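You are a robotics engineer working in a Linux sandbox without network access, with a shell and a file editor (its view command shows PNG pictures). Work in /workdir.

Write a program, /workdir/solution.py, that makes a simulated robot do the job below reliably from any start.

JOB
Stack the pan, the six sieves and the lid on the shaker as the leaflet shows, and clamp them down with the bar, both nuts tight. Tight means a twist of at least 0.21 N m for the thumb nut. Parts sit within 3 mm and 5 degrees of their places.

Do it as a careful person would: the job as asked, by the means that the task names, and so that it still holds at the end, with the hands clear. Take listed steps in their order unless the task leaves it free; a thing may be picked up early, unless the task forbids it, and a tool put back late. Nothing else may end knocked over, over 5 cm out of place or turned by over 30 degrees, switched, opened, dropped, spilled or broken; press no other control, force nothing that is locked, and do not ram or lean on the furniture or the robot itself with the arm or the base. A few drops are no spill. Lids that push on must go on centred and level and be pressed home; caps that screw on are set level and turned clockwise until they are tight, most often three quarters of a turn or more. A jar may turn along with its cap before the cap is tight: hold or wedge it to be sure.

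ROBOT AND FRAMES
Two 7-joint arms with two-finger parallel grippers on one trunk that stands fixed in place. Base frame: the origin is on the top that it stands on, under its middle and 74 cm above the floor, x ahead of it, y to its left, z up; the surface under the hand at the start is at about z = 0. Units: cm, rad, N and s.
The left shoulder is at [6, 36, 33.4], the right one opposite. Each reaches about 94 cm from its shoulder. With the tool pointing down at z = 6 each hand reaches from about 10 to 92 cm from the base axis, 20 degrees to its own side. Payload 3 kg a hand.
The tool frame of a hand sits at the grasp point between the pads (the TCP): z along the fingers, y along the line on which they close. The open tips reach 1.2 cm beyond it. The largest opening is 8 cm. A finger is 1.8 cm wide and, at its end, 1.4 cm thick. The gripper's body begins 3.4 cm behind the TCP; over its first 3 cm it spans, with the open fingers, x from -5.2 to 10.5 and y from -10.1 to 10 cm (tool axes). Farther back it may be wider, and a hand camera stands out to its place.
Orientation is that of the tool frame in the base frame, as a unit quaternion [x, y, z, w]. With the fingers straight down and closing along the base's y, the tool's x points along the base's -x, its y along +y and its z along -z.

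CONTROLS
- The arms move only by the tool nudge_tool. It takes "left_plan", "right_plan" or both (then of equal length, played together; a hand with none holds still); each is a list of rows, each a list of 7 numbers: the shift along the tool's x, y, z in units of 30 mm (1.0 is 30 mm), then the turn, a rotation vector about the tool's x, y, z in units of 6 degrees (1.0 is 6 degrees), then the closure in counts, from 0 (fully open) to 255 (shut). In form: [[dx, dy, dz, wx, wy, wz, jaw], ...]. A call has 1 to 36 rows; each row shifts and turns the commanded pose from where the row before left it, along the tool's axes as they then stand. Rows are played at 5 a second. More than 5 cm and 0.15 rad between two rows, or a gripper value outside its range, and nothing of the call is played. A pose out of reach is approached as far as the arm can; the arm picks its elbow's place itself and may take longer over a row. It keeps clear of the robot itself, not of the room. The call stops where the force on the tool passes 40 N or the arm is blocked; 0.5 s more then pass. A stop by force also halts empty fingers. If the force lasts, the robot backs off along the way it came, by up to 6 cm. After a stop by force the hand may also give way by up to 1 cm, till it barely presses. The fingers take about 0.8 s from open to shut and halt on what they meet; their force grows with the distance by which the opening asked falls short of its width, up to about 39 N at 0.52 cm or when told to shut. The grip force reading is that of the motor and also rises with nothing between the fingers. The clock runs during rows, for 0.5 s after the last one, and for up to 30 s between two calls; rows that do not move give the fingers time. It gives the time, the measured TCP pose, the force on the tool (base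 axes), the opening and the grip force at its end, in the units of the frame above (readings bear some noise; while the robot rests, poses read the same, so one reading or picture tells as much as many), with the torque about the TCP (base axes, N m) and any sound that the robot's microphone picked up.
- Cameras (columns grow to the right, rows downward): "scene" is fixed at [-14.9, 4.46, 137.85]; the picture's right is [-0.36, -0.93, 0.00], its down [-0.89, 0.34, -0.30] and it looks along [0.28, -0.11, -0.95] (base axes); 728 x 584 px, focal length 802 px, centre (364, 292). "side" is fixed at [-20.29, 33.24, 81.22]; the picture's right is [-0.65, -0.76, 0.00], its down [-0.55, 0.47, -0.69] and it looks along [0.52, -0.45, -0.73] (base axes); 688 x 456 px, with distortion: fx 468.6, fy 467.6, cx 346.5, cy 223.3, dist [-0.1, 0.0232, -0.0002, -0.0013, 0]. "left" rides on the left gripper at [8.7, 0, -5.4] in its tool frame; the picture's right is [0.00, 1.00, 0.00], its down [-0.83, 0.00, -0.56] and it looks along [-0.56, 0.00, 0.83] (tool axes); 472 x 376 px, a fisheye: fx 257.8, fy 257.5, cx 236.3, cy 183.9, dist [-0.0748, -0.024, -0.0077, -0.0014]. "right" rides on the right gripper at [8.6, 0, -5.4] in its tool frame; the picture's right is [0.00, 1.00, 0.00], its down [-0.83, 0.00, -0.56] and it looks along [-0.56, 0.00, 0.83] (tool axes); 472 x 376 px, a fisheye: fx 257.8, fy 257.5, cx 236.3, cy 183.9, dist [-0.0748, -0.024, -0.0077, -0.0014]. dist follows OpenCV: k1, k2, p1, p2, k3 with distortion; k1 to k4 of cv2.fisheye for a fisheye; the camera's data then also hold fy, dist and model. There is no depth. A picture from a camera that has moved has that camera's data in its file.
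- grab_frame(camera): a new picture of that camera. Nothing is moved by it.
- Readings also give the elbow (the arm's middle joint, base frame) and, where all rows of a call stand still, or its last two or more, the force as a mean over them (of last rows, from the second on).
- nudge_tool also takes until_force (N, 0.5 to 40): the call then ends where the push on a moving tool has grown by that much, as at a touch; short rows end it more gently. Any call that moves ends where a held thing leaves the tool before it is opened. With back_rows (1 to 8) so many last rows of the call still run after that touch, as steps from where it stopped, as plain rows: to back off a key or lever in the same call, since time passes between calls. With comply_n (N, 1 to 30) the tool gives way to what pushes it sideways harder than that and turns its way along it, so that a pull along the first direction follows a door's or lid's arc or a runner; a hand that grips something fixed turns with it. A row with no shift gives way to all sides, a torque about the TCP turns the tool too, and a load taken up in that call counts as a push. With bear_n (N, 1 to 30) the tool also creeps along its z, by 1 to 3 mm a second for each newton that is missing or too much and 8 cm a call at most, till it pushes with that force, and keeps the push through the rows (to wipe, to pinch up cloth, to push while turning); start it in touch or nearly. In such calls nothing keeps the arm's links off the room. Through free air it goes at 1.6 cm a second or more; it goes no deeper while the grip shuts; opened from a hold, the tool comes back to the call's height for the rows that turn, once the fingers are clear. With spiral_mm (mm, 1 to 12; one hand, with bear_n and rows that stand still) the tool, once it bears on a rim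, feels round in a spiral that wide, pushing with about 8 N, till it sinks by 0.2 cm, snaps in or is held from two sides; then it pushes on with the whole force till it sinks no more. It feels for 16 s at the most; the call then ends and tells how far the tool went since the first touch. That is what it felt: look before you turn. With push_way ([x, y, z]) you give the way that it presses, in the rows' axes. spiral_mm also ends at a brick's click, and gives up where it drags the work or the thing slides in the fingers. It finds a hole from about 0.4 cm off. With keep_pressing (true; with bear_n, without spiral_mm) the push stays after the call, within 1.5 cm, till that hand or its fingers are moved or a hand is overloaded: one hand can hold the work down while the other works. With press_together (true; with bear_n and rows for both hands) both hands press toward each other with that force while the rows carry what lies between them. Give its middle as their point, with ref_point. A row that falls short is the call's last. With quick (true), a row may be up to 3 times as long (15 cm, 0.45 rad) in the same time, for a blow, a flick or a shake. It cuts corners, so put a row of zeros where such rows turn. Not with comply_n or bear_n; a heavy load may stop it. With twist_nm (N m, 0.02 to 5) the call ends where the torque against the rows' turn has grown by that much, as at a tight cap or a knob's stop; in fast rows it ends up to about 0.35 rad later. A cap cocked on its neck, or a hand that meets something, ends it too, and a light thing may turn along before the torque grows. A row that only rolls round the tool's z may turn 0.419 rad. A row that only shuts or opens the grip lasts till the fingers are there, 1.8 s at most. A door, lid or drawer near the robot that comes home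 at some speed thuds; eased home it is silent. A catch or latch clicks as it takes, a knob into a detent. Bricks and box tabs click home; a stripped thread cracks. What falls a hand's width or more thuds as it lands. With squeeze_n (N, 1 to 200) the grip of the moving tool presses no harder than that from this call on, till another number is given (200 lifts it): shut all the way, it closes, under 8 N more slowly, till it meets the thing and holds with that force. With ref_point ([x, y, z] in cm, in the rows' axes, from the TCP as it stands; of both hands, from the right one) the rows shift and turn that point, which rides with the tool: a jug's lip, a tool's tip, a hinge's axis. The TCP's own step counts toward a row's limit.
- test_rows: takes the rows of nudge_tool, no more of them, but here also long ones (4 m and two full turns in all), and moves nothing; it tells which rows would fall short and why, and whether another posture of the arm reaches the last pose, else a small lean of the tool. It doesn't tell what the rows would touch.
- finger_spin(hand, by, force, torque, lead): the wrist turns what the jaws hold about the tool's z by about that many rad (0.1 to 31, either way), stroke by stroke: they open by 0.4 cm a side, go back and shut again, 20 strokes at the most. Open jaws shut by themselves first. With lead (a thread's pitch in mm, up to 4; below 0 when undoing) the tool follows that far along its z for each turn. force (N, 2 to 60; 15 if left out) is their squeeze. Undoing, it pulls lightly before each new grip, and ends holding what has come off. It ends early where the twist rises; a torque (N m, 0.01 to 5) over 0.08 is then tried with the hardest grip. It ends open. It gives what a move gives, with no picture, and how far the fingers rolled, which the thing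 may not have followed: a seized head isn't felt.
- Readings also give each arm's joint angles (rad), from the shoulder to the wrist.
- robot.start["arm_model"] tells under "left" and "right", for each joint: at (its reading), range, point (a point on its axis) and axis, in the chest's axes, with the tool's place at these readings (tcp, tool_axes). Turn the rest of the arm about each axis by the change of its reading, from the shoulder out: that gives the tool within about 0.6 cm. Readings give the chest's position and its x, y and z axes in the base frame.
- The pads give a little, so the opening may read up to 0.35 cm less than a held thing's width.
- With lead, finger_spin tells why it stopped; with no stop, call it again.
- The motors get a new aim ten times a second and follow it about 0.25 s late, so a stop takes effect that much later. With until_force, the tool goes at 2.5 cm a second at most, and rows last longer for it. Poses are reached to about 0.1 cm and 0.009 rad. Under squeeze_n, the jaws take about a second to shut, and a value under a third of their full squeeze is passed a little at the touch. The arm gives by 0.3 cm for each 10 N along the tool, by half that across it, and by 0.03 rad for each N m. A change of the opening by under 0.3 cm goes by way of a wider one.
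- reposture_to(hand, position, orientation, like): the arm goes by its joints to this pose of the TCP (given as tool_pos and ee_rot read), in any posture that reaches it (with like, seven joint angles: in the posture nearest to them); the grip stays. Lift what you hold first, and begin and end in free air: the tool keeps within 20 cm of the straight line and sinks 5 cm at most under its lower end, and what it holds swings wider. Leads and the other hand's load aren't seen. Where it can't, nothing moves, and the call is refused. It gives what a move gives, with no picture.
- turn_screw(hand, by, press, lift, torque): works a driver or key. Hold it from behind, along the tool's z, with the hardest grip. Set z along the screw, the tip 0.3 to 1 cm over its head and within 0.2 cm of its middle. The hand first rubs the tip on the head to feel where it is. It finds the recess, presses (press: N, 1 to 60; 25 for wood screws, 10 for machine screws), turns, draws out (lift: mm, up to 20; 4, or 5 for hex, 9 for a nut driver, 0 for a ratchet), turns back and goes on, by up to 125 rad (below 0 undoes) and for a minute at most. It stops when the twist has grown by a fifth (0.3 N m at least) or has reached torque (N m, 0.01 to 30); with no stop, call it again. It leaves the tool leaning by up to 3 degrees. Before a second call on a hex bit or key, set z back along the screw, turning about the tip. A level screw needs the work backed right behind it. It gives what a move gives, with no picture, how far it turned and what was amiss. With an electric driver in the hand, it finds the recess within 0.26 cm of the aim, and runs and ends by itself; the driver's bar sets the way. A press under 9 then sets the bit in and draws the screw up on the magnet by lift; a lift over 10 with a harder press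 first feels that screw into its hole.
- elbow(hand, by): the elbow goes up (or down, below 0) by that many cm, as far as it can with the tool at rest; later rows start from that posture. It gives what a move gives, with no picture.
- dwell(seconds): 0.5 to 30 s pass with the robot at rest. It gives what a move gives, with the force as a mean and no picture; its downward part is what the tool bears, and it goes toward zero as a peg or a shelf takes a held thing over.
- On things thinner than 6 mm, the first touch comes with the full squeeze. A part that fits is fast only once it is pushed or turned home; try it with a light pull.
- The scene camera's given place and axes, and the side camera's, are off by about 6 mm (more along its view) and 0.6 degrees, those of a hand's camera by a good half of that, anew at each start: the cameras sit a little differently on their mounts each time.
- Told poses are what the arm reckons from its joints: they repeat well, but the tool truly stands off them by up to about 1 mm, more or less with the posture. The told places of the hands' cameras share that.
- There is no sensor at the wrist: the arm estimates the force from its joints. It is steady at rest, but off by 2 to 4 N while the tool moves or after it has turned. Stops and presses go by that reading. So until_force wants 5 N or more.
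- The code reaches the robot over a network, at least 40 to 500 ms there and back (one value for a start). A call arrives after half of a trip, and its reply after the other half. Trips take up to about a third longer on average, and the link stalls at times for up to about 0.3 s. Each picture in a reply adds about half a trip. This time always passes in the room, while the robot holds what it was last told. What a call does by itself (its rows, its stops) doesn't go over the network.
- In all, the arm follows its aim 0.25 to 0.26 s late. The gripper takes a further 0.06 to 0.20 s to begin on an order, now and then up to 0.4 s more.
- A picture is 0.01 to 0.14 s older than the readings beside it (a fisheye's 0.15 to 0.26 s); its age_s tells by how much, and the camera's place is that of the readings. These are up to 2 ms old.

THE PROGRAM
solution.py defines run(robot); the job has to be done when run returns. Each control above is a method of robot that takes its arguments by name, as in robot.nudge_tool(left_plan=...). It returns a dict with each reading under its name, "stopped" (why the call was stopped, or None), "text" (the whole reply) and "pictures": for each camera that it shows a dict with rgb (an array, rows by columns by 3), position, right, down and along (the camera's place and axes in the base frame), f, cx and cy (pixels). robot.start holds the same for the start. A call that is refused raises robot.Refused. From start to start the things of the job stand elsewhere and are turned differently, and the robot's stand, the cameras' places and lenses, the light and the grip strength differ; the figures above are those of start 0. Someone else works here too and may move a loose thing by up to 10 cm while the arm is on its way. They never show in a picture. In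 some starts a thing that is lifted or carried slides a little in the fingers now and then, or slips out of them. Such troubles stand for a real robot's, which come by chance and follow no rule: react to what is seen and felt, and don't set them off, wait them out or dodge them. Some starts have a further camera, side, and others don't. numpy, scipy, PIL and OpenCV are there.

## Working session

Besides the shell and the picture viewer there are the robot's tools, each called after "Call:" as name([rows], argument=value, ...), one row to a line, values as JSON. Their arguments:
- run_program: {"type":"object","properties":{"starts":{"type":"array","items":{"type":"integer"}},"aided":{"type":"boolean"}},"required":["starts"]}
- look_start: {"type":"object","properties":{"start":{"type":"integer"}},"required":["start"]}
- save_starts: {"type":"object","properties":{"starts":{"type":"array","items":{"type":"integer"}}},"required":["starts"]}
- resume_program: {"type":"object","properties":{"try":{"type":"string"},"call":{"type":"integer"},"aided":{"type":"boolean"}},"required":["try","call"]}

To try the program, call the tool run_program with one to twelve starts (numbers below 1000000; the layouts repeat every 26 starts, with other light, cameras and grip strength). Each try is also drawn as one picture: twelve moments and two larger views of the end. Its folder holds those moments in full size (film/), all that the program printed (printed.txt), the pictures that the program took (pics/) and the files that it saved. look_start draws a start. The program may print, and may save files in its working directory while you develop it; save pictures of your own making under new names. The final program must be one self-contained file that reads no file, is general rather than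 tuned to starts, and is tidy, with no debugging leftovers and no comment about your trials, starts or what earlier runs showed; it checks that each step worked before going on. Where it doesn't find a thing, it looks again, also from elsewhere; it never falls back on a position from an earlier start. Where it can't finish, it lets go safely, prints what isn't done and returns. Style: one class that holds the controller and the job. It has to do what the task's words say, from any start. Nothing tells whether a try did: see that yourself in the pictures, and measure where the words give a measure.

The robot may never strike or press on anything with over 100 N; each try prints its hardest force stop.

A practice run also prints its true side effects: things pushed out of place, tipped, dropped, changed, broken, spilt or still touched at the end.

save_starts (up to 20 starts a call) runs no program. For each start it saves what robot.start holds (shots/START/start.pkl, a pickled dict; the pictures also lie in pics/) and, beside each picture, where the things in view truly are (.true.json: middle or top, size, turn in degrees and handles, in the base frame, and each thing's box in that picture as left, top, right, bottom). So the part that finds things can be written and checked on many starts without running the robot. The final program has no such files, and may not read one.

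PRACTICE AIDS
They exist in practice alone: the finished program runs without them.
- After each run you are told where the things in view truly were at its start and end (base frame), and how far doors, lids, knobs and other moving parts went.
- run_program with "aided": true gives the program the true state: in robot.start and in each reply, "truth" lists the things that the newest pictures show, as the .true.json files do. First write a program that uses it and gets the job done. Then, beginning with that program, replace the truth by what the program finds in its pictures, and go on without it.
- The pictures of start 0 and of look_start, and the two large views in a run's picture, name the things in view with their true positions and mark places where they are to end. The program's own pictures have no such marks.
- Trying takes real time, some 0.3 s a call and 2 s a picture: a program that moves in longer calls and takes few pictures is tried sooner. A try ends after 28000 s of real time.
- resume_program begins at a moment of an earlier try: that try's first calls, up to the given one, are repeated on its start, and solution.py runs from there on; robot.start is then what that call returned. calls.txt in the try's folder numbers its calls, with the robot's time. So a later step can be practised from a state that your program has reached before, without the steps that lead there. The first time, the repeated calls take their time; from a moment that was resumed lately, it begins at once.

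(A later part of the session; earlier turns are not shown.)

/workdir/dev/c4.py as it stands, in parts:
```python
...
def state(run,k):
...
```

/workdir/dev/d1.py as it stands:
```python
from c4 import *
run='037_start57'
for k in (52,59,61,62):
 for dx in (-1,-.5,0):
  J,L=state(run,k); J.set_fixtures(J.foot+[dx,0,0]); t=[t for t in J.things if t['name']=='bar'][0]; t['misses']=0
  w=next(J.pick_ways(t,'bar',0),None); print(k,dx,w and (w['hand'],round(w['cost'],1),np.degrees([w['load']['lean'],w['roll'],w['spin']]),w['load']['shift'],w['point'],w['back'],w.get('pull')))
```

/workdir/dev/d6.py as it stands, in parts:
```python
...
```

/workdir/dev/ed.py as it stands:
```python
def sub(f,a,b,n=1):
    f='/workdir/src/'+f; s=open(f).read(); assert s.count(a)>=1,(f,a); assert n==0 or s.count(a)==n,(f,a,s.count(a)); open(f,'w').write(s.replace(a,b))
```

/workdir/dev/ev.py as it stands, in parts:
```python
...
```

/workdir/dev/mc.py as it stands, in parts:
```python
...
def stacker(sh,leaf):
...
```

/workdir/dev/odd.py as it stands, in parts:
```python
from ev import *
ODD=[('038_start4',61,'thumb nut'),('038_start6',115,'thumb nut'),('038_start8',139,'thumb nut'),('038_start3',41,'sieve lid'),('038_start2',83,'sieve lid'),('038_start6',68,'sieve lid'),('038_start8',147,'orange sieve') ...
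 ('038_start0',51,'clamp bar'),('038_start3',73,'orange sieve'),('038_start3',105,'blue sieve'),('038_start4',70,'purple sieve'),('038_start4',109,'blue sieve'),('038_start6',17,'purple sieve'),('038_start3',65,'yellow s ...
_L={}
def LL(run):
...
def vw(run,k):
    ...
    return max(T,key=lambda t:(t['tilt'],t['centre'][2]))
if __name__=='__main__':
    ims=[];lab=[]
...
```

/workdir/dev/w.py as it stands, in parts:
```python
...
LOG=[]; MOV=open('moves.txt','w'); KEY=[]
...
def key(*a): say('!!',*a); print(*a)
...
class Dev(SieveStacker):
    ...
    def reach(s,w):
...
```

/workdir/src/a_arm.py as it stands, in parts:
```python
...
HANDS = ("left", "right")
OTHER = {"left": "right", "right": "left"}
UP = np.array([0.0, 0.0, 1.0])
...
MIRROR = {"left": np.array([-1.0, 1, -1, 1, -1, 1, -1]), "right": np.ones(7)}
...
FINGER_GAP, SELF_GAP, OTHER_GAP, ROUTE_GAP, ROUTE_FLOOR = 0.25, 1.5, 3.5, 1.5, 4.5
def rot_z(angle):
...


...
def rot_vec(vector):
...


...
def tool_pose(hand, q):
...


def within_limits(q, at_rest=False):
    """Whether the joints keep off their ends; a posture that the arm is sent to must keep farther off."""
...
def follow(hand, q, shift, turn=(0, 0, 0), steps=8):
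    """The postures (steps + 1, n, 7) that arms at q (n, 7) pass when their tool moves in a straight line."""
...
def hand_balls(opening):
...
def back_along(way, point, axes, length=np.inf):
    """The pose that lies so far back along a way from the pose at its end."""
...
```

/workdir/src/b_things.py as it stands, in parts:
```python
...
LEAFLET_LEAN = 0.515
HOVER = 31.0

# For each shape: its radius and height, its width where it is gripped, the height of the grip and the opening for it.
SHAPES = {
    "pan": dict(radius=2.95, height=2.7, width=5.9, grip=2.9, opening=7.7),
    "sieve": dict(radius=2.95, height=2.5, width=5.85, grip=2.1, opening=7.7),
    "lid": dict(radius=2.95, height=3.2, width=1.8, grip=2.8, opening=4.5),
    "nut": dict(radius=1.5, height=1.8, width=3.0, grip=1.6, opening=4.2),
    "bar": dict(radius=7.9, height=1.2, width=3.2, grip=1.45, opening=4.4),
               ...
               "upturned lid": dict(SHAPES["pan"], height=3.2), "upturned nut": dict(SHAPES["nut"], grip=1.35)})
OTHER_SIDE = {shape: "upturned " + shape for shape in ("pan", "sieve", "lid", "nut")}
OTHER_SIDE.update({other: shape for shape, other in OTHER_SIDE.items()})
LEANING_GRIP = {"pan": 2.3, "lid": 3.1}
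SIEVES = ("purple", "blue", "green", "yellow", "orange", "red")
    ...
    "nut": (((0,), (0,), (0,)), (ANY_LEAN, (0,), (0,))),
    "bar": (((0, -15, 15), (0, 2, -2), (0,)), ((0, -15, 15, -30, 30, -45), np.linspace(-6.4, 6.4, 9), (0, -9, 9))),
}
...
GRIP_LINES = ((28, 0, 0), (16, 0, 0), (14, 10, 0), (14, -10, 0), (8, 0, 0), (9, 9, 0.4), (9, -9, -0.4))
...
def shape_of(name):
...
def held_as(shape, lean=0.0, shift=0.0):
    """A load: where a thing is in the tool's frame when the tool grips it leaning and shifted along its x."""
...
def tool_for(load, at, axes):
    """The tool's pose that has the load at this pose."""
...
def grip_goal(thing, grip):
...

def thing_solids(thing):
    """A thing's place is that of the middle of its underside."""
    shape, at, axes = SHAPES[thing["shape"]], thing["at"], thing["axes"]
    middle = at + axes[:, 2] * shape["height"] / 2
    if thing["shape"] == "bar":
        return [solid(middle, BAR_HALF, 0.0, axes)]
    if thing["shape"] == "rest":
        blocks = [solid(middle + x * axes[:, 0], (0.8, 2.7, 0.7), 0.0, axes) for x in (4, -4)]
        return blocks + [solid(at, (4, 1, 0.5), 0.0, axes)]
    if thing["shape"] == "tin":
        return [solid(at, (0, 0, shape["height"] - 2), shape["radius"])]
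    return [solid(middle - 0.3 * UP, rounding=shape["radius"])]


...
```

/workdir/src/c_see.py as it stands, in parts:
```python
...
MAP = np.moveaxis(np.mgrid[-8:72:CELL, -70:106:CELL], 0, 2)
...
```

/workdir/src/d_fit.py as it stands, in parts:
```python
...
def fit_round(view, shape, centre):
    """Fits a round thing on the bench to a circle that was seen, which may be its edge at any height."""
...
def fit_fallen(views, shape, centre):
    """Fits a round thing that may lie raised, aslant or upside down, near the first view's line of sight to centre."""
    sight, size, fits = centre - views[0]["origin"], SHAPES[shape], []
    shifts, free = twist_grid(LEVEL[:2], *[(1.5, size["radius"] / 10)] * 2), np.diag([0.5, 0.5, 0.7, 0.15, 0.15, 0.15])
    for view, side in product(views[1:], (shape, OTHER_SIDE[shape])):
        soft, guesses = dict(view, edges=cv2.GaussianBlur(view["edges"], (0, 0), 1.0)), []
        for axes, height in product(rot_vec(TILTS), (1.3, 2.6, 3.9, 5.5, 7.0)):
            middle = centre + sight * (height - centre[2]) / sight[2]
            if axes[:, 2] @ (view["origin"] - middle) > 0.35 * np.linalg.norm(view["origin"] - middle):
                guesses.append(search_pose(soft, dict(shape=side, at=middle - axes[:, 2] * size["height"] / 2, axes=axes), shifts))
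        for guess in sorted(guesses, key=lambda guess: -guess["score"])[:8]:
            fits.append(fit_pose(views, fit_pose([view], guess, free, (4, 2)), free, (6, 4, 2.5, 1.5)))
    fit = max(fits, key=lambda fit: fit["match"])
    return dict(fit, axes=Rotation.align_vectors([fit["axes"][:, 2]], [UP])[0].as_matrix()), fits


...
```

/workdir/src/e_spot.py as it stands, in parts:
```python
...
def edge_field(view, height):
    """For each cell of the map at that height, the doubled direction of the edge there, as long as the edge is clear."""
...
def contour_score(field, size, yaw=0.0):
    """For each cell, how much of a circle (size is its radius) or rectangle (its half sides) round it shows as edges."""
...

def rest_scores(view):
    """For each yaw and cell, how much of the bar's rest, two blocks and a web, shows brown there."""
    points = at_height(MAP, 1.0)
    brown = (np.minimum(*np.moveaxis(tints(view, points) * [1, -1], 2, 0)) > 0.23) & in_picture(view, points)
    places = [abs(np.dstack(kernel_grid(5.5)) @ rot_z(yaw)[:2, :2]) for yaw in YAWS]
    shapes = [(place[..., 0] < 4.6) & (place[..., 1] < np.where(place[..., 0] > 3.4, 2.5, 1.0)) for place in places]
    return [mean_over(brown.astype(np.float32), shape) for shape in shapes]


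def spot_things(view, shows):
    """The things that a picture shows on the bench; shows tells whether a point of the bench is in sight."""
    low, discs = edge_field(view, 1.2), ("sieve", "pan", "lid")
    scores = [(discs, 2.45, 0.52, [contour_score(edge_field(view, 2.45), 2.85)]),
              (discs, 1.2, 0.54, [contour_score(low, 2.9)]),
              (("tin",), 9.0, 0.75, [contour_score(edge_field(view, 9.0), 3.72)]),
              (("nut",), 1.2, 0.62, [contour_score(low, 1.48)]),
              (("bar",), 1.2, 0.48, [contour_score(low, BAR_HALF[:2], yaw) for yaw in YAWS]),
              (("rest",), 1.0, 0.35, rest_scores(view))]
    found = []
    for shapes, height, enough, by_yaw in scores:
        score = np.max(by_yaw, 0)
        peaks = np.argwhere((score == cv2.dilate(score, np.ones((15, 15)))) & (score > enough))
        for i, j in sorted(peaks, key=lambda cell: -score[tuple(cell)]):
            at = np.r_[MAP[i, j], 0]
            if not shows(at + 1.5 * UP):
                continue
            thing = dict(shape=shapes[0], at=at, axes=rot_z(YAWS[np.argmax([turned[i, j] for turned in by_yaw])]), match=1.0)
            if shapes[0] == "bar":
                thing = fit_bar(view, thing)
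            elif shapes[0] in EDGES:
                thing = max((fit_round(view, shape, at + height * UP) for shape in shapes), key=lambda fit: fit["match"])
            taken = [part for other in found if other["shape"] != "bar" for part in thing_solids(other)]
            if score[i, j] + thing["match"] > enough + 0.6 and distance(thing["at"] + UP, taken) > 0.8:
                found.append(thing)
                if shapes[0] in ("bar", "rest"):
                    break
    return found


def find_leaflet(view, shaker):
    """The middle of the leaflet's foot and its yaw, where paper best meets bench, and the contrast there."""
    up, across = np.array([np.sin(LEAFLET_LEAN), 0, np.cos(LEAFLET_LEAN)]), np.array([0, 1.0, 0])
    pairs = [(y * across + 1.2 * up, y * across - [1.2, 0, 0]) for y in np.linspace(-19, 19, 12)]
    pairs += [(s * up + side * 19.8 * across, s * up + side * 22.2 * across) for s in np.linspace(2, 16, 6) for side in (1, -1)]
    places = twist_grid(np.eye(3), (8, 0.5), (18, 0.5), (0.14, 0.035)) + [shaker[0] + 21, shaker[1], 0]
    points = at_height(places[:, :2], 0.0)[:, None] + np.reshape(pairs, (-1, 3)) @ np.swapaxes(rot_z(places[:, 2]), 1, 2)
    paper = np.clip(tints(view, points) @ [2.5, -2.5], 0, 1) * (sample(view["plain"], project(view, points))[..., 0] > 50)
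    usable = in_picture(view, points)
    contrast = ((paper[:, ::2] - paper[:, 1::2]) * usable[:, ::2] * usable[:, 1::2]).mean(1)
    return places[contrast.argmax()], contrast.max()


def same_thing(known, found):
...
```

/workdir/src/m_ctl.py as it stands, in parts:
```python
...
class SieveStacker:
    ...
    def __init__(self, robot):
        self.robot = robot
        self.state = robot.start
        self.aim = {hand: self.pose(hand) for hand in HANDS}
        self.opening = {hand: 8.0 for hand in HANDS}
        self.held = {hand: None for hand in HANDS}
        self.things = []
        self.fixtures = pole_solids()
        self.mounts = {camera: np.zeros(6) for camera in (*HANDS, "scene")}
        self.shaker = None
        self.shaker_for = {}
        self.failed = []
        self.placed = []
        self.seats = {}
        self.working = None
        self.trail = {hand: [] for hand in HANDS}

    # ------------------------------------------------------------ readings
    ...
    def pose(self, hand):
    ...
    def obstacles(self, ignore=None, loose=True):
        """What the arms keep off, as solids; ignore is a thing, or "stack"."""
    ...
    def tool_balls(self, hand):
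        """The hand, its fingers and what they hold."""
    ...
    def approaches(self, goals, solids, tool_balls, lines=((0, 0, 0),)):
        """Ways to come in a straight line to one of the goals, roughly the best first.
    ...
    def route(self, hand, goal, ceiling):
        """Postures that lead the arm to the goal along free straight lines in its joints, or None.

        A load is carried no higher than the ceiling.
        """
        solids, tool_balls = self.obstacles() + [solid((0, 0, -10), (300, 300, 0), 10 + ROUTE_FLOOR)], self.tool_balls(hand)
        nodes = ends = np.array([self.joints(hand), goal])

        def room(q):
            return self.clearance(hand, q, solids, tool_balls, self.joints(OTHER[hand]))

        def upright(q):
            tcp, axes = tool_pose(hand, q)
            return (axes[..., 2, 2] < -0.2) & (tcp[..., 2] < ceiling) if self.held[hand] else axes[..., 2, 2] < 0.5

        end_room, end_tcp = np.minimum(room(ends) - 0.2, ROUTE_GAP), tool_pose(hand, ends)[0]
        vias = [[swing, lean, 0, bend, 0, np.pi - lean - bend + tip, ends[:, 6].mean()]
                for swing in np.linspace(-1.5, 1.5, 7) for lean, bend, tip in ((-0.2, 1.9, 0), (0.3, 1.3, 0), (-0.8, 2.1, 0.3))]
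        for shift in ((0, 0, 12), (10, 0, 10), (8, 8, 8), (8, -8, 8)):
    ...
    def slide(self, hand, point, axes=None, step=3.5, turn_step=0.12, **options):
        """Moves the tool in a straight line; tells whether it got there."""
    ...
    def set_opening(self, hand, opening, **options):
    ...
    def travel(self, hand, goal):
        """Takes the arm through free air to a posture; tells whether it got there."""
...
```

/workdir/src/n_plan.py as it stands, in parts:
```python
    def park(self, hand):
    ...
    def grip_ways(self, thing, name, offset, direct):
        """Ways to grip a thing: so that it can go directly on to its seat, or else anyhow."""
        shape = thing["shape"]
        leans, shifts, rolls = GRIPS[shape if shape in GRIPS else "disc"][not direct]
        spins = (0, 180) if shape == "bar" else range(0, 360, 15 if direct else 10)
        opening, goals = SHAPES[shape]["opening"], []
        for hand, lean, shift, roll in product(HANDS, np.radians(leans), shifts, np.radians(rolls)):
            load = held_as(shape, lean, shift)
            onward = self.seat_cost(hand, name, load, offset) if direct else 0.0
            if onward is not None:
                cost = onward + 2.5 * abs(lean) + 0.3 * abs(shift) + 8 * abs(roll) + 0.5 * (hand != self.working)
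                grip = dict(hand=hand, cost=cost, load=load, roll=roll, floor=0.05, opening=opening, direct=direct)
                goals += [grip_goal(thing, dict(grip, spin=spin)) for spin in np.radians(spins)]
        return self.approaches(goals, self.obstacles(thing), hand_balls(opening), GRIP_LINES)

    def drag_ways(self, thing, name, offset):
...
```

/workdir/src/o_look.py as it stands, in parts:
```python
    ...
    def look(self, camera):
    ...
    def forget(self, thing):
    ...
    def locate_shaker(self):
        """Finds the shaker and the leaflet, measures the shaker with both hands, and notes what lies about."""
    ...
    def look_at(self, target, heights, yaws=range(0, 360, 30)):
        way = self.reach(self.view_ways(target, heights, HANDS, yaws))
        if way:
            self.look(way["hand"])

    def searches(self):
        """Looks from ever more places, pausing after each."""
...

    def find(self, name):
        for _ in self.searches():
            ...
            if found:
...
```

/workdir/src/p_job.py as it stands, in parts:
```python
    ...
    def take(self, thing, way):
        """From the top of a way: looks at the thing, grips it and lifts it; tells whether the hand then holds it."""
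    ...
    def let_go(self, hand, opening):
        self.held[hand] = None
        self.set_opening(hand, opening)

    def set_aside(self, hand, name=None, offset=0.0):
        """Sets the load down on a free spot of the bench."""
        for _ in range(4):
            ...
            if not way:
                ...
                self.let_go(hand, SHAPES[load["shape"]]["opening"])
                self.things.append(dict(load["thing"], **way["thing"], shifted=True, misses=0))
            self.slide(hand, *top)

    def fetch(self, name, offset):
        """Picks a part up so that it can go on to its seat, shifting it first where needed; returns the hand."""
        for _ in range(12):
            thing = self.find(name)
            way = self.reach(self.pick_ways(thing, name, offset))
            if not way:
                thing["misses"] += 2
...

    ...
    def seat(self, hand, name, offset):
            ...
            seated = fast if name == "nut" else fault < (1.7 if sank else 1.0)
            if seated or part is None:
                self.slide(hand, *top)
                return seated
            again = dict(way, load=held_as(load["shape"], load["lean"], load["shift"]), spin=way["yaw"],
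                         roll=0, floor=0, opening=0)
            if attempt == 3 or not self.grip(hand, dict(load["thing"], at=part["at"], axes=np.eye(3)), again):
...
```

```bash
cd /workdir/dev; python - <<'E'
from ed import sub
sub('b_things.py','np.linspace(-6.4, 6.4, 9), (0, -9, 9))','np.linspace(-6.4, 6.4, 9), (0, -9, 9, -18, 18))')
sub('n_plan.py','''                cost = onward + 2.5 * abs(lean) + 0.3 * abs(shift) + 8 * abs(roll) + 0.5 * (hand != self.working)
''','''                cost = onward + 2.5 * abs(lean) + 0.3 * abs(shift) + 0.5 * (hand != self.working)
''')
sub('n_plan.py','''        return self.approaches(goals, self.obstacles(thing), hand_balls(opening), GRIP_LINES)
''','''        goals = [dict(goal, cost=goal["cost"] + 8 * abs(goal["axes"][2, 1])) for goal in goals if takes_hold(thing, goal)]
        return self.approaches(goals, self.obstacles(thing), hand_balls(opening), GRIP_LINES)
''')
sub('b_things.py','''def thing_solids(thing):''','''def takes_hold(thing, goal):
    """Whether the jaws are level enough to come down beside a thing, and deep enough to hold it."""
    height = (goal["point"] - thing["at"]) @ thing["axes"][:, 2]
    return abs(goal["axes"][2, 1]) < 0.35 and height < SHAPES[thing["shape"]]["grip"] + 0.66


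def thing_solids(thing):''')
E
python d1.py; python - <<'E'
import re,glob,numpy as np
D=[]
for f in sorted(glob.glob('/workdir/runs/038_*/printed.txt')):
    for l in open(f):
        if l.startswith('OUT'):
            m=re.search(r'-> \[(.*?)\]',l)
            if m:
                v=np.array(m.group(1).split(),float); D.append((np.hypot(*v[:2]),l.split()[1],'ODD' in l,l.strip()))
            else: print(l.strip())
d=np.array([x[0] for x in D]); print(len(d),np.percentile(d,[50,75,90,95,99,100]).round(1))
for x in D:
    if x[2] or x[0]>12: print(round(x[0],1),x[3])
E
```

```text
52 -1 None
52 -0.5 None
52 0 None
59 -1 ('right', np.float64(8.1), array([-30., -18.,   0.]), np.float64(0.0), array([46.59,  4.85,  2.81]), array([ 0.,  0., 28.]), None)
59 -0.5 ('right', np.float64(8.0), array([-45., -18.,   0.]), np.float64(0.0), array([46.59,  4.85,  2.81]), array([ 0.,  0., 28.]), None)
59 0 ('left', np.float64(6.0), array([  0.,   9., 180.]), np.float64(-1.5999999999999996), array([46.82,  6.45,  2.81]), array([ 0.,  0., 28.]), None)
61 -1 ('left', np.float64(6.8), array([  0.,   9., 180.]), np.float64(-6.4), array([46.09, 12.41,  3.61]), array([ 0.,  0., 28.]), None)
61 -0.5 ('left', np.float64(5.7), array([  0.,   9., 180.]), np.float64(-4.800000000000001), array([46.14, 10.84,  3.34]), array([ 0.,  0., 28.]), None)
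61 0 ('left', np.float64(5.4), array([  0.,   9., 180.]), np.float64(-6.4), array([46.09, 12.41,  3.61]), array([ 0.,  0., 28.]), None)
62 -1 ('left', np.float64(6.5), array([  0.,   9., 180.]), np.float64(-6.4), array([46.2 , 12.43,  3.53]), array([ 0.,  0., 28.]), None)
62 -0.5 ('left', np.float64(5.8), array([  0.,   9., 180.]), np.float64(-4.800000000000001), array([46.24, 10.84,  3.29]), array([ 0.,  0., 28.]), None)
62 0 ('left', np.float64(5.7), array([  0.,   9., 180.]), np.float64(-4.800000000000001), array([46.24, 10.84,  3.29]), array([ 0.,  0., 28.]), None)
139 [ 1.7  3.6  8.4 14.4 19.8 20.5]
3.7 OUT pan shaker 0 [31. -8. 31.] -> [ 3.3 -1.7  7.3] rel [ 3. -2.] tilt 11 ODD 17
7.4 OUT bar move 0 [46.  5. 29.] -> [-6.7  3.2  0.6] rel [ 8. 17.] tilt 180 ODD 51
18.8 OUT lid shaker 0 [31. -8. 31.] -> [18.7  1.5  1.6] rel [19.  2.] tilt 0  117
0.2 OUT nut shaker 0 [31.  8. 31.] -> [-0.   0.2 24.3] rel [-0.  6.] tilt 27 ODD 52
4.4 OUT bar top 0 [12.  9. 30.] -> [ 1.2 -4.2  0.6] rel [-18.   3.] tilt 180 ODD 106
2.0 OUT bar shaker 0 [ 31. -11.  31.] -> [-0.1  2.  21.6] rel [-0. -0.] tilt 0 ODD 75
2.9 OUT lid move 0 [ 22. -23.  31.] -> [2.5 1.5 1.6] rel [ -6. -13.] tilt 136 ODD 83
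6.1 OUT lid move 0 [ 27. -20.  17.] -> [ 6.  -1.3  1.6] rel [  2. -17.] tilt 180 ODD 41
17.3 OUT bar shaker 0 [31. -4. 31.] -> [17.1  2.6  0.6] rel [17.  3.] tilt 0  57
10.0 OUT yellow shaker 0 [31. -4. 31.] -> [10.  -0.7  3. ] rel [10. -1.] tilt 4 ODD 65
1.8 OUT orange top 0 [28. 21. 30.] -> [ 1.7 -0.7  2.1] rel [-1. 24.] tilt 22 ODD 73
0.2 OUT nut shaker 0 [ 31. -10.  31.] -> [-0.2 -0.  24.3] rel [-0. -6.] tilt 26 ODD 89
4.2 OUT blue top 0 [35. 22. 30.] -> [-4.2 -0.3  3.8] rel [ 0. 25.] tilt 0 ODD 105
18.8 OUT red shaker 0 [31. -4. 31.] -> [-17.    8.  -72.6] rel [-17.   8.] tilt 1 ODD 121
13.2 OUT yellow shaker 0 [31. -4. 31.] -> [-13.2  -0.1   1.3] rel [-13.  -0.] tilt 0  29
13.7 OUT purple shaker 0 [31. -3. 31.] -> [-13.7  -0.3   3.5] rel [-14.  -0.] tilt 8 ODD 70
7.9 OUT blue move 0 [46.  5. 30.] -> [ 5.9 -5.2  2.7] rel [21.  4.] tilt 46 ODD 109
11.9 OUT bar move 0 [49. 28. 29.] -> [-6.9 -9.7  1.1] rel [11. 22.] tilt 0 ODD 126
20.4 OUT green move 0 [ 22. -15.  30.] -> [-18.   -9.6   1.3] rel [-27. -21.] tilt 0  146
3.0 OUT purple top 7 [15. 12. 16.] -> [ 2.9 -0.6  3.8] rel [-13.  15.] tilt 0 ODD 17
2.4 OUT lid move 0 [ 49. -37.  31.] -> [-0.7 -2.3  1.6] rel [ 17. -36.] tilt 136 ODD 68
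0.1 OUT red shaker 0 [31. -3. 31.] -> [ 0.1 -0.   6.8] rel [-0. -0.] tilt 0 ODD 103
20.5 OUT nut top 0 [ 28. -27.  30.] -> [-20.5   1.2   0.9] rel [-24. -22.] tilt 180 ODD 115
1.4 OUT red shaker 0 [31.  6. 31.] -> [-1.3  0.6  7.2] rel [-1.  1.] tilt 0 ODD 25
14.2 OUT purple move 0 [21. -3. 30.] -> [-14.1  -1.7   1.3] rel [-24. -11.] tilt 0  45
18.7 OUT nut shaker 0 [31. 13. 31.] -> [ 10.7 -15.3   0.9] rel [11. -9.] tilt 0  65
16.0 OUT pan shaker 0 [31.  6. 31.] -> [15.8  2.7  1.5] rel [16.  3.] tilt 3  127
8.3 OUT nut move 0 [40. -1. 30.] -> [8.2 1.  0.9] rel [17. -7.] tilt 180 ODD 139
2.2 OUT orange top -15 [43.  5. 30.] -> [ 1.3 -1.8  1.3] rel [13. -3.] tilt 180 ODD 147
```

```bash
cd /workdir/dev; python d6.py; grep -h -E "DROP" ../runs/0{22,24,29,30,37}_*/printed.txt
```

```text
038_start4 61 nut z0.9 tilt 180:  | 0.64 err [-0.   0.  -0.4] tilt 2  | 0.75 err [-0.  0.  0.] tilt 1 cpu 12.7
038_start6 115 nut z0.9 tilt 180:  | 0.44 err [-0.1 -0.1 -0.5] tilt 43  | 0.53 err [ 0.   0.  -0.1] tilt 1 cpu 6.8
038_start8 139 nut z0.9 tilt 180:  | 0.62 err [ 0.   0.  -0.5] tilt 5  | 0.76 err [ 0.  0. -0.] tilt 0 cpu 9.9
038_start3 41 lid z1.6 tilt 180:  | 0.31 err [0.2 0.1 1.8] tilt 5  | 0.53 err [-0.  -0.1 -0.1] tilt 3 cpu 5.4
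038_start2 83 lid z1.6 tilt 136:  | 0.26 err [ 0.   0.1 -0.2] tilt 29  | 0.37 err [ 0.1 -0.1 -0. ] tilt 45 cpu 4.6
038_start6 68 lid z1.6 tilt 136:  | 0.22 err [ 0.1 -0.  -0.1] tilt 90  | 0.48 err [-0.2  0.   0.2] tilt 46 cpu 5.3
038_start8 147 sieve z1.3 tilt 180:  | 0.53 err [ 0.  -0.  -0.5] tilt 2  | 0.60 err [ 0.  -0.  -0.1] tilt 1 cpu 5.7
038_start3 73 sieve z2.1 tilt 22:  | 0.43 err [ 0.   0.1 -0. ] tilt 25  | 0.36 err [-0.1  0.1  0.3] tilt 25 cpu 5.7
038_start3 105 sieve z3.8 tilt 0:  | 0.49 err [ 0.   0.2 -0.1] tilt 1  | 0.38 err [0.1 0.2 0.1] tilt 3 cpu 6.1
038_start4 70 sieve z3.5 tilt 8:  | 0.49 err [-0.1  0.2 -0.1] tilt 9  | 0.41 err [0.  0.2 0.2] tilt 13 cpu 8.4
038_start4 109 sieve z2.7 tilt 46:  | 0.52 err [-0.1  0.1 -0. ] tilt 43  | 0.51 err [-0.2 -0.   0.1] tilt 47 cpu 8.3
038_start6 17 sieve z3.8 tilt 0:  | 0.52 err [-0.1  0.1 -0.1] tilt 2  | 0.44 err [-0.1 -0.   0.2] tilt 10 cpu 8.2
038_start3 65 sieve z3.0 tilt 4:  | 0.57 err [ 0.1 -0.2  0.1] tilt 3  | 0.38 err [ 0.2 -0.4 -0.2] tilt 7 cpu 8.1
038_start0 17 pan z7.3 tilt 11:  | 0.55 err [-0.1  0.  -0. ] tilt 10  | 0.54 err [ 0.  -0.1  0.3] tilt 11 cpu 5.8
038_start7 25 sieve z7.2 tilt 0:  | 0.51 err [ 0.2 -0.  -0.1] tilt 1  | 0.39 err [-0.   0.   0.1] tilt 1 cpu 6.3
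DROP 179 nudge [20.63, 59.76, 9.25]
DROP 273 nudge [32.81, 6.14, 9.15]
DROP 399 nudge [32.35, 50.76, 24.24]
DROP 417 nudge [32.3, 50.72, 24.28]
DROP 418 nudge [32.3, 50.73, 24.28]
DROP 435 nudge [32.29, 50.69, 24.31]
DROP 299 nudge [29.13, 11.1, 24.15]
NOTAKE green 105; NOTAKE green 111; DROP 163 nudge [15.15, -16.02, 28.05]
DROP 170 nudge [36.45, -11.11, 27.39]
DROP 134 repos [44.53, 41.56, 13.98]
DROP 47 repos [22.49, -39.87, 30.17]
DROP 264 nudge [52.71, 39.19, 12.6]
DROP 131 nudge [21.59, -7.36, 7.75]
NOTAKE green 132; DROP 194 nudge [35.01, 48.38, 10.11]
DROP 46 nudge [28.34, -18.29, 24.52]
NOTAKE pan 46; DROP 127 nudge [48.16, -15.16, 7.78]
NOTAKE green 128; DROP 144 nudge [46.83, -13.85, 9.12]
DROP 88 nudge [12.82, 3.04, 9.07]
DROP 224 nudge [27.41, -5.52, 9.78]
DROP 275 nudge [37.12, -7.78, 8.62]
NOTAKE bar 275; DROP 310 repos [30.7, 22.9, 31.08]
NOTAKE blue 97; NOTAKE blue 99; DROP 137 nudge [55.5, 16.75, 9.14]
DROP 268 nudge [26.34, 33.92, 9.14]
DROP 247 nudge [46.45, 15.77, 9.09]
```

```bash
cd /workdir/dev; cat > d7.py <<'E'
from odd import *
import re,os
FULL={'pan':'catch pan','lid':'sieve lid','nut':'thumb nut','bar':'clamp bar'}
def fallen_spots(view, shape, site, known, P=(0.012,0.4,1.5)):
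    score = np.max([contour_score(edge_field(view, height), 0.97*SHAPES[shape]["radius"]) for height in (1.2, 2.5, 4.5)], 0)
    score -= P[0] * np.linalg.norm(MAP - site[:2], axis=2)
    for at in known:
        score -= P[1] * np.exp(-((MAP - at[:2]) ** 2).sum(2) / P[2]**2)
    peaks = np.argwhere(score == cv2.dilate(score, np.ones((15, 15))))
    peaks=sorted(peaks, key=lambda cell: -score[tuple(cell)])[:6]
    return [(MAP[i,j],score[i,j]) for i,j in peaks]
def cases(run):
    for l in open(f'/workdir/runs/{run}/printed.txt'):
        m=re.search(r'OUT (\w+) (\w+) \S+ \[(.*?)\] -> \[(.*?)\].*tilt (\d+) (ODD)? ?(\d+)',l)
        if m and m.group(1)!='bar':
            at=np.array(m.group(3).split(),float); c=at*[1,1,0]+np.array(m.group(4).split(),float)
            if 0<c[2]<10: yield run,m.group(1),at,c,int(m.group(5)),bool(m.group(6)),int(m.group(7))
def job(run):
    out=[]
    for run,name,site,c,tilt,odd,k in cases(run):
        L=LL(run); known=[t['at'] for t in L[k-2]['things'] if t['shape'] not in('bar','rest')]+[L[k]['shaker'] if k<len(L) else L[-1]['shaker']]
        r=[]
        for j in ([k] if odd else [])+[k-1]:
            v=vw(run,j); S=fallen_spots(v,shape_of(name),site,known)
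            s=c-v['origin']; cc=(c+s*(2.5-c[2])/s[2])[:2]
            d=[np.linalg.norm(p-cc) for p,_ in S]; i=int(np.argmin(d))
            r.append((i if d[i]<2.2 else -1,round(d[i],1),round(float(S[i][1]),2),round(float(S[0 if i else 1][1]),2)))
        out.append((odd,run,name,k,tilt,c[2],round(np.hypot(*(c-site)[:2]),1),r))
    _L.clear() if '_L' in globals() else None
    return out
if __name__=='__main__':
    from multiprocessing import Pool
    with Pool(2) as p: R=sum(p.map(job,[r for r in sorted(os.listdir('../runs')) if r[:3]=='038' and os.path.isdir('../runs/'+r)],1),[])
    for r in R:
        if r[0] or r[-1][0][0]!=0: print(*r)
    print(len(R))
E
python d7.py | sed 's/np.float64//g'
```

```text
True 038_start0 pan 17 11 7.3 3.7 [(0, (0.8), 0.64, 0.53), (0, (0.6), 0.67, 0.53)]
False 038_start0 yellow 67 0 1.3 10.1 [(1, (2.1), 0.54, 0.6)]
False 038_start0 yellow 75 0 1.3 9.9 [(1, (1.4), 0.55, 0.61)]
False 038_start0 red 83 0 1.3 10.5 [(2, (1.0), 0.48, 0.77)]
False 038_start0 lid 117 0 1.6 18.8 [(1, (0.6), 0.54, 0.77)]
False 038_start0 yellow 129 0 1.3 0.8 [(1, (0.4), 0.62, 0.63)]
False 038_start1 purple 77 0 1.3 0.2 [(1, (0.4), 0.6, 0.61)]
False 038_start2 pan 17 0 1.4 4.3 [(1, (1.7), 0.52, 0.62)]
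False 038_start2 red 41 0 1.3 14.9 [(2, (0.7), 0.46, 0.69)]
True 038_start2 lid 83 136 1.6 2.9 [(1, (1.4), 0.5, 0.57), (0, (1.4), 0.5, 0.44)]
True 038_start3 lid 41 180 1.6 6.1 [(0, (0.5), 0.75, 0.5), (0, (0.5), 0.78, 0.54)]
True 038_start3 yellow 65 4 3.0 10.0 [(5, (1.8), 0.4, 0.59), (3, (0.4), 0.4, 0.73)]
True 038_start3 orange 73 22 2.1 1.8 [(0, (1.2), 0.64, 0.64), (0, (0.3), 0.68, 0.56)]
True 038_start3 blue 105 0 3.8 4.2 [(0, (1.4), 0.7, 0.37), (0, (0.8), 0.77, 0.44)]
True 038_start4 nut 61 180 0.9 7.0 [(0, (0.5), 0.81, 0.59), (0, (0.9), 0.79, 0.58)]
True 038_start4 purple 70 8 3.5 13.7 [(4, (0.9), 0.37, 0.59), (3, (0.7), 0.32, 0.65)]
True 038_start4 blue 109 46 2.7 7.9 [(0, (0.7), 0.51, 0.36), (0, (1.5), 0.62, 0.47)]
False 038_start4 green 146 0 1.3 20.4 [(2, (1.1), 0.46, 0.68)]
True 038_start6 purple 17 0 3.8 3.0 [(0, (0.5), 0.68, 0.51), (0, (0.1), 0.74, 0.36)]
True 038_start6 lid 68 136 1.6 2.4 [(0, (1.4), 0.67, 0.55), (0, (1.4), 0.56, 0.42)]
True 038_start6 red 103 0 6.8 0.1 [(0, (0.8), 0.74, 0.57), (1, (0.4), 0.5, 0.54)]
True 038_start6 nut 115 180 0.9 20.5 [(-1, (14.9), 0.42, 0.47), (0, (1.1), 0.59, 0.3)]
True 038_start7 red 25 0 7.2 1.4 [(0, (1.1), 0.71, 0.51), (1, (0.7), 0.45, 0.48)]
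False 038_start7 purple 57 0 1.3 10.2 [(1, (0.7), 0.42, 0.48)]
False 038_start8 purple 45 0 1.3 14.2 [(-1, (18.3), 0.47, 0.62)]
False 038_start8 pan 127 3 1.5 16.0 [(2, (0.8), 0.51, 0.78)]
True 038_start8 nut 139 180 0.9 8.3 [(0, (1.7), 0.83, 0.3), (0, (1.2), 0.84, 0.44)]
True 038_start8 orange 147 180 1.3 2.2 [(0, (0.4), 0.72, 0.7), (0, (1.8), 0.68, 0.68)]
202
```

```bash
cd /workdir/dev; cat > d8.py <<'E'
from mc import *
for sh in ((31,-8.5),(31,6.5),(26,1.5),(31,16.5),(31,46.5)):
  J=stacker(np.array(sh,float),np.r_[sh[0]+19,sh[1],0]); J.placed=['pan',*SIEVES,'lid','bar']
  for site in ((34,0,38),(40,0,38),(30,0,40),(36,0,44)):
    out=[]
    for giver,lean in product(HANDS,(0,-.5,.5)):
        load=held_as('upturned sieve',lean); facing=rot_vec([np.pi/2*(1 if giver=='right' else -1),0,0]); goals=[]
        for spin in np.radians(range(0,360,45)):
            p,a=tool_for(load,np.array(site,float),facing@rot_z(spin)); goals.append(dict(hand=giver,point=p,axes=a,cost=0,spin=spin))
        w=next(J.approaches(goals,J.obstacles(),hand_balls(8)),None)
        if not w: out.append('none'); continue
        ax=facing@rot_z(w['spin']); th=dict(shape='sieve',at=np.array(site)+2.5*ax[:,2],axes=ax@rot_vec([np.pi,0,0])); goals=[]
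        for spin in (np.pi/2,-np.pi/2):
            g=grip_goal(th,dict(hand=OTHER[giver],load=held_as('sieve'),spin=spin,roll=0,floor=0,opening=7.7,cost=0)); goals.append(dict(g,point=g['point']-12*g['axes'][:,2]))
        u=next(J.approaches(goals,J.obstacles(),hand_balls(8)),None)
        ok=u and within_limits(follow(u['hand'],u['top'][None],12*u['axes'][:,2])).all(); ok2=within_limits(follow(giver,w['top'][None],-12*w['axes'][:,2])).all()
        out.append(f"{giver[0]}{lean}:{np.degrees(w['spin']):.0f} {w['cost']:.1f}/"+(f"{u['cost']:.1f}{'' if ok else '!'}{'' if ok2 else '?'}" if u else 'none'))
    print(sh,site,*out,sep=' | ')
E
python d8.py
```

```text
(31, -8.5) | (34, 0, 38) | l0:0 3.8/none | l-0.5:0 2.1/none | l0.5:45 4.0/none | r0:270 3.3/none | r-0.5:45 1.8/none | r0.5:270 1.9/none
(31, -8.5) | (40, 0, 38) | l0:90 3.1/2.8 | l-0.5:90 3.6/2.8 | l0.5:45 3.3/2.5 | r0:270 2.8/2.7 | r-0.5:45 1.7/3.7 | r0.5:270 1.8/2.7
(31, -8.5) | (30, 0, 40) | l0:0 4.7/9.3? | l-0.5:315 3.1/9.3 | l0.5:90 3.7/9.3 | r0:270 3.8/none | r-0.5:45 1.7/none | r0.5:270 2.1/none
(31, -8.5) | (36, 0, 44) | l0:0 3.2/2.7 | l-0.5:0 2.0/2.7 | l0.5:225 3.2/2.6 | r0:315 2.7/3.3 | r-0.5:45 1.5/3.0 | r0.5:270 1.5/3.3
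(31, 6.5) | (34, 0, 38) | l0:90 3.3/none | l-0.5:315 1.8/none | l0.5:90 2.0/none | r0:270 3.2/none | r-0.5:45 1.7/none | r0.5:270 1.9/none
(31, 6.5) | (40, 0, 38) | l0:90 2.8/2.7 | l-0.5:315 1.7/2.1 | l0.5:90 1.8/2.7 | r0:315 2.7/2.5 | r-0.5:45 1.6/2.3 | r0.5:270 1.8/2.8
(31, 6.5) | (30, 0, 40) | l0:45 3.9/9.1? | l-0.5:315 1.7/9.2 | l0.5:90 2.2/9.1 | r0:315 3.8/none | r-0.5:45 1.7/none | r0.5:270 2.1/none
(31, 6.5) | (36, 0, 44) | l0:45 2.7/2.5 | l-0.5:315 1.5/2.5 | l0.5:90 1.6/2.5 | r0:315 2.6/2.6 | r-0.5:45 1.5/3.0 | r0.5:270 1.5/3.4
(26, 1.5) | (34, 0, 38) | l0:90 3.3/none | l-0.5:315 1.7/none | l0.5:45 3.6/none | r0:270 3.2/none | r-0.5:45 1.7/none | r0.5:270 1.9/none
(26, 1.5) | (40, 0, 38) | l0:0 2.7/2.3 | l-0.5:315 1.7/2.2 | l0.5:90 1.8/2.7 | r0:0 2.7/2.3 | r-0.5:45 1.7/2.2 | r0.5:270 1.8/2.7
(26, 1.5) | (30, 0, 40) | l0:45 4.0/9.2? | l-0.5:315 1.8/9.2 | l0.5:90 3.7/9.2 | r0:270 3.8/none | r-0.5:45 1.7/none | r0.5:270 2.1/none
(26, 1.5) | (36, 0, 44) | l0:45 2.7/2.5 | l-0.5:315 1.5/2.6 | l0.5:45 2.8/2.5 | r0:315 2.7/2.6 | r-0.5:45 1.5/3.0 | r0.5:270 1.5/3.4
(31, 16.5) | (34, 0, 38) | l0:90 3.3/none | l-0.5:315 1.8/none | l0.5:90 1.9/none | r0:315 3.1/none | r-0.5:45 1.7/none | r0.5:270 1.9/none
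(31, 16.5) | (40, 0, 38) | l0:90 2.8/2.6 | l-0.5:315 1.7/2.1 | l0.5:90 1.8/2.6 | r0:315 2.6/2.5 | r-0.5:45 1.6/2.4 | r0.5:270 1.8/2.9
(31, 16.5) | (30, 0, 40) | l0:90 3.8/9.1? | l-0.5:315 1.7/9.1 | l0.5:90 2.1/9.1 | r0:315 3.7/none | r-0.5:45 1.6/none | r0.5:270 2.0/none
(31, 16.5) | (36, 0, 44) | l0:45 2.7/2.5 | l-0.5:315 1.5/2.5 | l0.5:90 1.5/2.5 | r0:315 2.6/2.6 | r-0.5:45 1.5/2.6 | r0.5:270 1.5/2.6
(31, 46.5) | (34, 0, 38) | l0:45 3.1/none | l-0.5:315 1.6/none | l0.5:90 1.9/none | r0:315 3.1/none | r-0.5:45 1.6/none | r0.5:270 1.9/none
(31, 46.5) | (40, 0, 38) | l0:45 2.6/2.8 | l-0.5:315 1.6/2.2 | l0.5:90 1.7/2.8 | r0:315 2.6/2.4 | r-0.5:45 1.6/2.1 | r0.5:270 1.7/2.7
(31, 46.5) | (30, 0, 40) | l0:45 3.7/9.2? | l-0.5:315 1.6/9.2 | l0.5:90 2.0/9.1 | r0:315 3.7/9.5? | r-0.5:45 1.6/9.6 | r0.5:270 2.0/9.5
(31, 46.5) | (36, 0, 44) | l0:45 2.6/2.6 | l-0.5:315 1.5/2.6 | l0.5:90 1.5/2.6 | r0:315 2.6/2.5 | r-0.5:45 1.5/2.5 | r0.5:270 1.5/2.5
```

```bash
cd /workdir/dev; python - <<'E'
from ed import sub
sub('b_things.py','HOVER = 31.0\n','HOVER = 31.0\nHANDOVER = np.array([40.0, 0.0, 40.0])\n')
# fitting
sub('d_fit.py','''    fit = max(fits, key=lambda fit: fit["match"])
    return dict(fit, axes=Rotation.align_vectors([fit["axes"][:, 2]], [UP])[0].as_matrix()), fits
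''','''    fit = max(fits, key=lambda fit: fit["match"] + 0.03 * (fit["shape"] == shape))
    return dict(fit, axes=Rotation.align_vectors([fit["axes"][:, 2]], [UP])[0].as_matrix())


def lies_wrong(views, fit):
    """Whether a fit is of a thing that doesn't stand upright on the bench, and better than that of any thing that does."""
    if fit["shape"] in UPRIGHT and fit["at"][2] < 0.5 and fit["axes"][2, 2] > 0.99:
        return False
    middle = fit["at"] + fit["axes"][:, 2] * SHAPES[fit["shape"]]["height"] / 2
    standing = [fit_pose(views, fit_round(views[1], shape, middle), np.diag([0.3, 0.3, 0.1, 0.02, 0.02, 0.02]))
                for shape in UPRIGHT]
    return fit["match"] > max(0.3, *(other["match"] + 0.03 for other in standing))
''')
sub('b_things.py','''OTHER_SIDE = {shape: "upturned " + shape for shape in ("pan", "sieve", "lid", "nut")}
''','''UPRIGHT = ("pan", "sieve", "lid", "nut")
OTHER_SIDE = {shape: "upturned " + shape for shape in UPRIGHT}
''')
sub('e_spot.py','''def rest_scores(view):''','''def peaks(score, enough):
    """The cells where a score is high enough and higher than round about, the highest first."""
    cells = np.argwhere((score == cv2.dilate(score, np.ones((15, 15)))) & (score > enough))
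    return sorted(map(tuple, cells), key=lambda cell: -score[cell])


def rest_scores(view):''')
sub('e_spot.py','''        peaks = np.argwhere((score == cv2.dilate(score, np.ones((15, 15)))) & (score > enough))
        for i, j in sorted(peaks, key=lambda cell: -score[tuple(cell)]):
''','''        for i, j in peaks(score, enough):
''')
sub('e_spot.py','''def find_leaflet(view, shaker):''','''def spot_fallen(view, shape, site, taken):
    """The middles of circles that may be a part that fell at a site, the likeliest first; other things are at taken."""
    heights = (1.2, 2.5, 4.5)
    by_height = np.array([contour_score(edge_field(view, height), 0.97 * SHAPES[shape]["radius"]) for height in heights])
    score = by_height.max(0) - 0.012 * np.linalg.norm(MAP - site[:2], axis=2)
    score -= sum(0.4 * np.exp(-((MAP - at[:2]) ** 2).sum(2) / 2.25) for at in taken)
    return [np.r_[MAP[i, j], heights[by_height[:, i, j].argmax()]] for i, j in peaks(score, 0.25)]


def find_leaflet(view, shaker):''')
# controller
sub('m_ctl.py','''        self.working = None
''','''        self.working = None
        self.fell_at = None
''')
sub('m_ctl.py','''            self.held[hand] = None

    def nudge''','''            self.held[hand], self.fell_at = None, self.pose(hand)[0]

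    def nudge''')
sub('m_ctl.py','''        def upright(q):
            tcp, axes = tool_pose(hand, q)
            return (axes[..., 2, 2] < -0.2) & (tcp[..., 2] < ceiling) if self.held[hand] else axes[..., 2, 2] < 0.5

        end_room, end_tcp = np.minimum(room(ends) - 0.2, ROUTE_GAP), tool_pose(hand, ends)[0]
''','''        def upright(q):
            tcp, axes = tool_pose(hand, q)
            return (axes[..., 2, 2] < steepest) & (tcp[..., 2] < ceiling)

        end_room, (end_tcp, end_axes) = np.minimum(room(ends) - 0.2, ROUTE_GAP), tool_pose(hand, ends)
        steepest = max(-0.2 if self.held[hand] else 0.5, *(end_axes[:, 2, 2] + 0.15))
''')
sub('m_ctl.py','''        A load is carried no higher than the ceiling.
''','''        The tool keeps under the ceiling, and a load is kept roughly upright.
''')
sub('o_look.py','''        if way:
            self.look(way["hand"])
''','''        return way and self.look(way["hand"])
''')
sub('o_look.py','''    def find(self, name):''','''    def overviews(self, site):
        for hand in HANDS:
            self.park(hand)
        yield self.look("scene")
        yield self.look_at(site * [1, 1, 0], (30, 40))

    def find_fallen(self, name, site):
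        """Looks for a round part that fell at a site; returns it if it doesn't stand upright on the bench."""
        shape, known = shape_of(name), [dict(thing) for thing in self.things]
        taken = [self.shaker] + [thing["at"] for thing in known]
        for high in filter(None, self.overviews(site)):
            for centre in spot_fallen(high, shape, site, taken)[:3]:
                taken.append(centre)
                views = [high, *filter(None, (self.look_at(centre, (13, 18, 26), range(yaw, yaw + 120, 30)) for yaw in (0, 120, 240)))]
                if len(views) < 3:
                    continue
                fit = fit_fallen(views, shape, centre)
                if lies_wrong(views, fit):
                    self.things = known
                    return dict(fit, name=name, fallen=True)
                was, now = (any(thing["name"] == name and same_thing(thing, fit) for thing in things)
                            for things in (known, self.things))
                if now and not was:
                    return None
        return None

    def find(self, name):''')
sub('p_job.py','''                self.things.append(dict(load["thing"], **way["thing"], shifted=True, misses=0))
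            self.slide(hand, *top)
''','''                if load["thing"].get("fallen"):
                    self.fell_at = way["at"]
                else:
                    self.things.append(dict(load["thing"], **way["thing"], shifted=True, misses=0))
            self.slide(hand, *top)

    def turn_over(self, giver):
        """Hands the load to the other hand, which grips it from its other side."""
        load, taker = self.held[giver], OTHER[giver]
        shape, facing = OTHER_SIDE[load["shape"]], rot_vec([np.pi / 2 * MIRROR[giver][0], 0, 0])
        poses = [tool_for(load, HANDOVER, facing @ rot_z(spin)) for spin in np.radians(range(0, 360, 45))]
        goals = [dict(hand=giver, point=point, axes=axes, cost=0.0) for point, axes in poses]
        if not self.reach(self.approaches(goals, self.obstacles(), self.tool_balls(giver))):
            return
        tcp, tool = self.pose(giver)
        axes = tool @ load["axes"] @ rot_vec([np.pi, 0, 0])
        thing = dict(load["thing"], shape=shape, axes=axes, at=tcp + tool @ load["at"] - SHAPES[shape]["height"] * axes[:, 2])
        grip, back = dict(hand=taker, cost=0.0, load=held_as(shape), roll=0, floor=0, opening=SHAPES[shape]["opening"]), 12 * axes[:, 2]
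        goals = [grip_goal(dict(thing, at=thing["at"] + back), dict(grip, spin=spin)) for spin in (np.pi / 2, -np.pi / 2)]
        for way in islice(self.approaches(goals, self.obstacles(), hand_balls(8)), 4):
            if self.travel(taker, way["top"]):
                self.set_opening(taker, way["opening"])
                if self.grip(taker, thing, dict(way, back=back)):
                    self.let_go(giver, SHAPES[load["shape"]]["opening"])
                self.slide(taker, way["point"], step=2)
                break

    def recover(self, name):
        """After a fall: a round part that lies aslant, raised or upside down is set upright on the bench."""
        for _ in range(5):
            site, self.fell_at = self.fell_at, None
            thing = site is not None and name != "bar" and self.find_fallen(name, site)
            if not thing:
                return
            self.things.append(thing)
            way, self.fell_at = self.reach(self.grip_ways(thing, name, 0.0, False)), thing["at"]
            self.forget(thing)
            if not way:
                continue
            hand, top = way["hand"], self.aim[way["hand"]]
            self.opening[hand] = way["opening"]
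            if not self.grip(hand, thing, way):
                self.failed.append((hand, way["top"]))
            self.slide(hand, *back_along(way, way["point"], way["axes"], 7), step=2)
            self.slide(hand, *top)
            if self.held[hand] and thing["shape"] not in UPRIGHT:
                self.turn_over(hand)
            for hand in HANDS:
                self.set_aside(hand)
''')
sub('p_job.py','''        for _ in range(12):
            thing = self.find(name)
''','''        for _ in range(12):
            self.recover(name)
            thing = self.find(name)
''')
sub('p_job.py','''            if seated or part is None:
                self.slide(hand, *top)
                return seated
''','''            if seated or part is None:
                self.fell_at = None if seated else at
                self.slide(hand, *top)
                return seated
''')
E
cat >> w.py <<'E'
_ff,_lw,_fp=fit_fallen,lies_wrong,fit_pose
def lies_wrong(views,fit):
    global fit_pose
    M=[]
    def fp(v,*a):
        o=_fp(v,*a)
        if len(v)>1: M.append(round(o['match'],2))
        return o
    fit_pose=fp; o=_lw(views,fit); fit_pose=_fp
    mid=fit['at']+fit['axes'][:,2]*SHAPES[fit['shape']]['height']/2
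    T=[t for l in LOG[-3:] for t in l['truth'] or []]; t=T and min(T,key=lambda t:np.linalg.norm(t['centre']-mid))
    key('FALLEN',o,fit['shape'],mid.round(1),'tilt',round(np.degrees(np.arccos(min(fit['axes'][2,2],1)))),round(fit['match'],2),M,'pic',len(LOG),*(('TRUE',t['name'],(t['centre']-mid).round(1),t['tilt']) if t else ()))
    return o
E
cat > flips.py <<'E'

def PREP(J):
    g=np.random.default_rng(int(J.state['pictures']['scene']['rgb'].sum()))
    def run():
        J.locate_shaker()
        for name in g.permutation(['pan','lid','nut',SIEVES[g.integers(6)]]):
            name=str(name); key('===',name,J.robot.n)
            thing=J.find(name); J.forget(thing); J.fell_at=thing['at']+g.uniform(-3,3,3); J.recover(name)
            thing=J.find(name); way=J.reach(J.grip_ways(thing,name,0,False))
            if not way or not J.take(thing,way): key('no take'); continue
            hand=way['hand']; J.held[hand]['thing']=dict(thing,fallen=True); n=J.robot.n
            J.turn_over(hand); key('FLIPPED',n,hand,round(np.degrees(way['load']['lean'])),{h:x and x['shape'] for h,x in J.held.items()})
            for h in HANDS: J.set_aside(h)
            J.recover(name)
    J.run=run
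E
cd ..; ./mk.sh w flips
```

```text
(no output)
```

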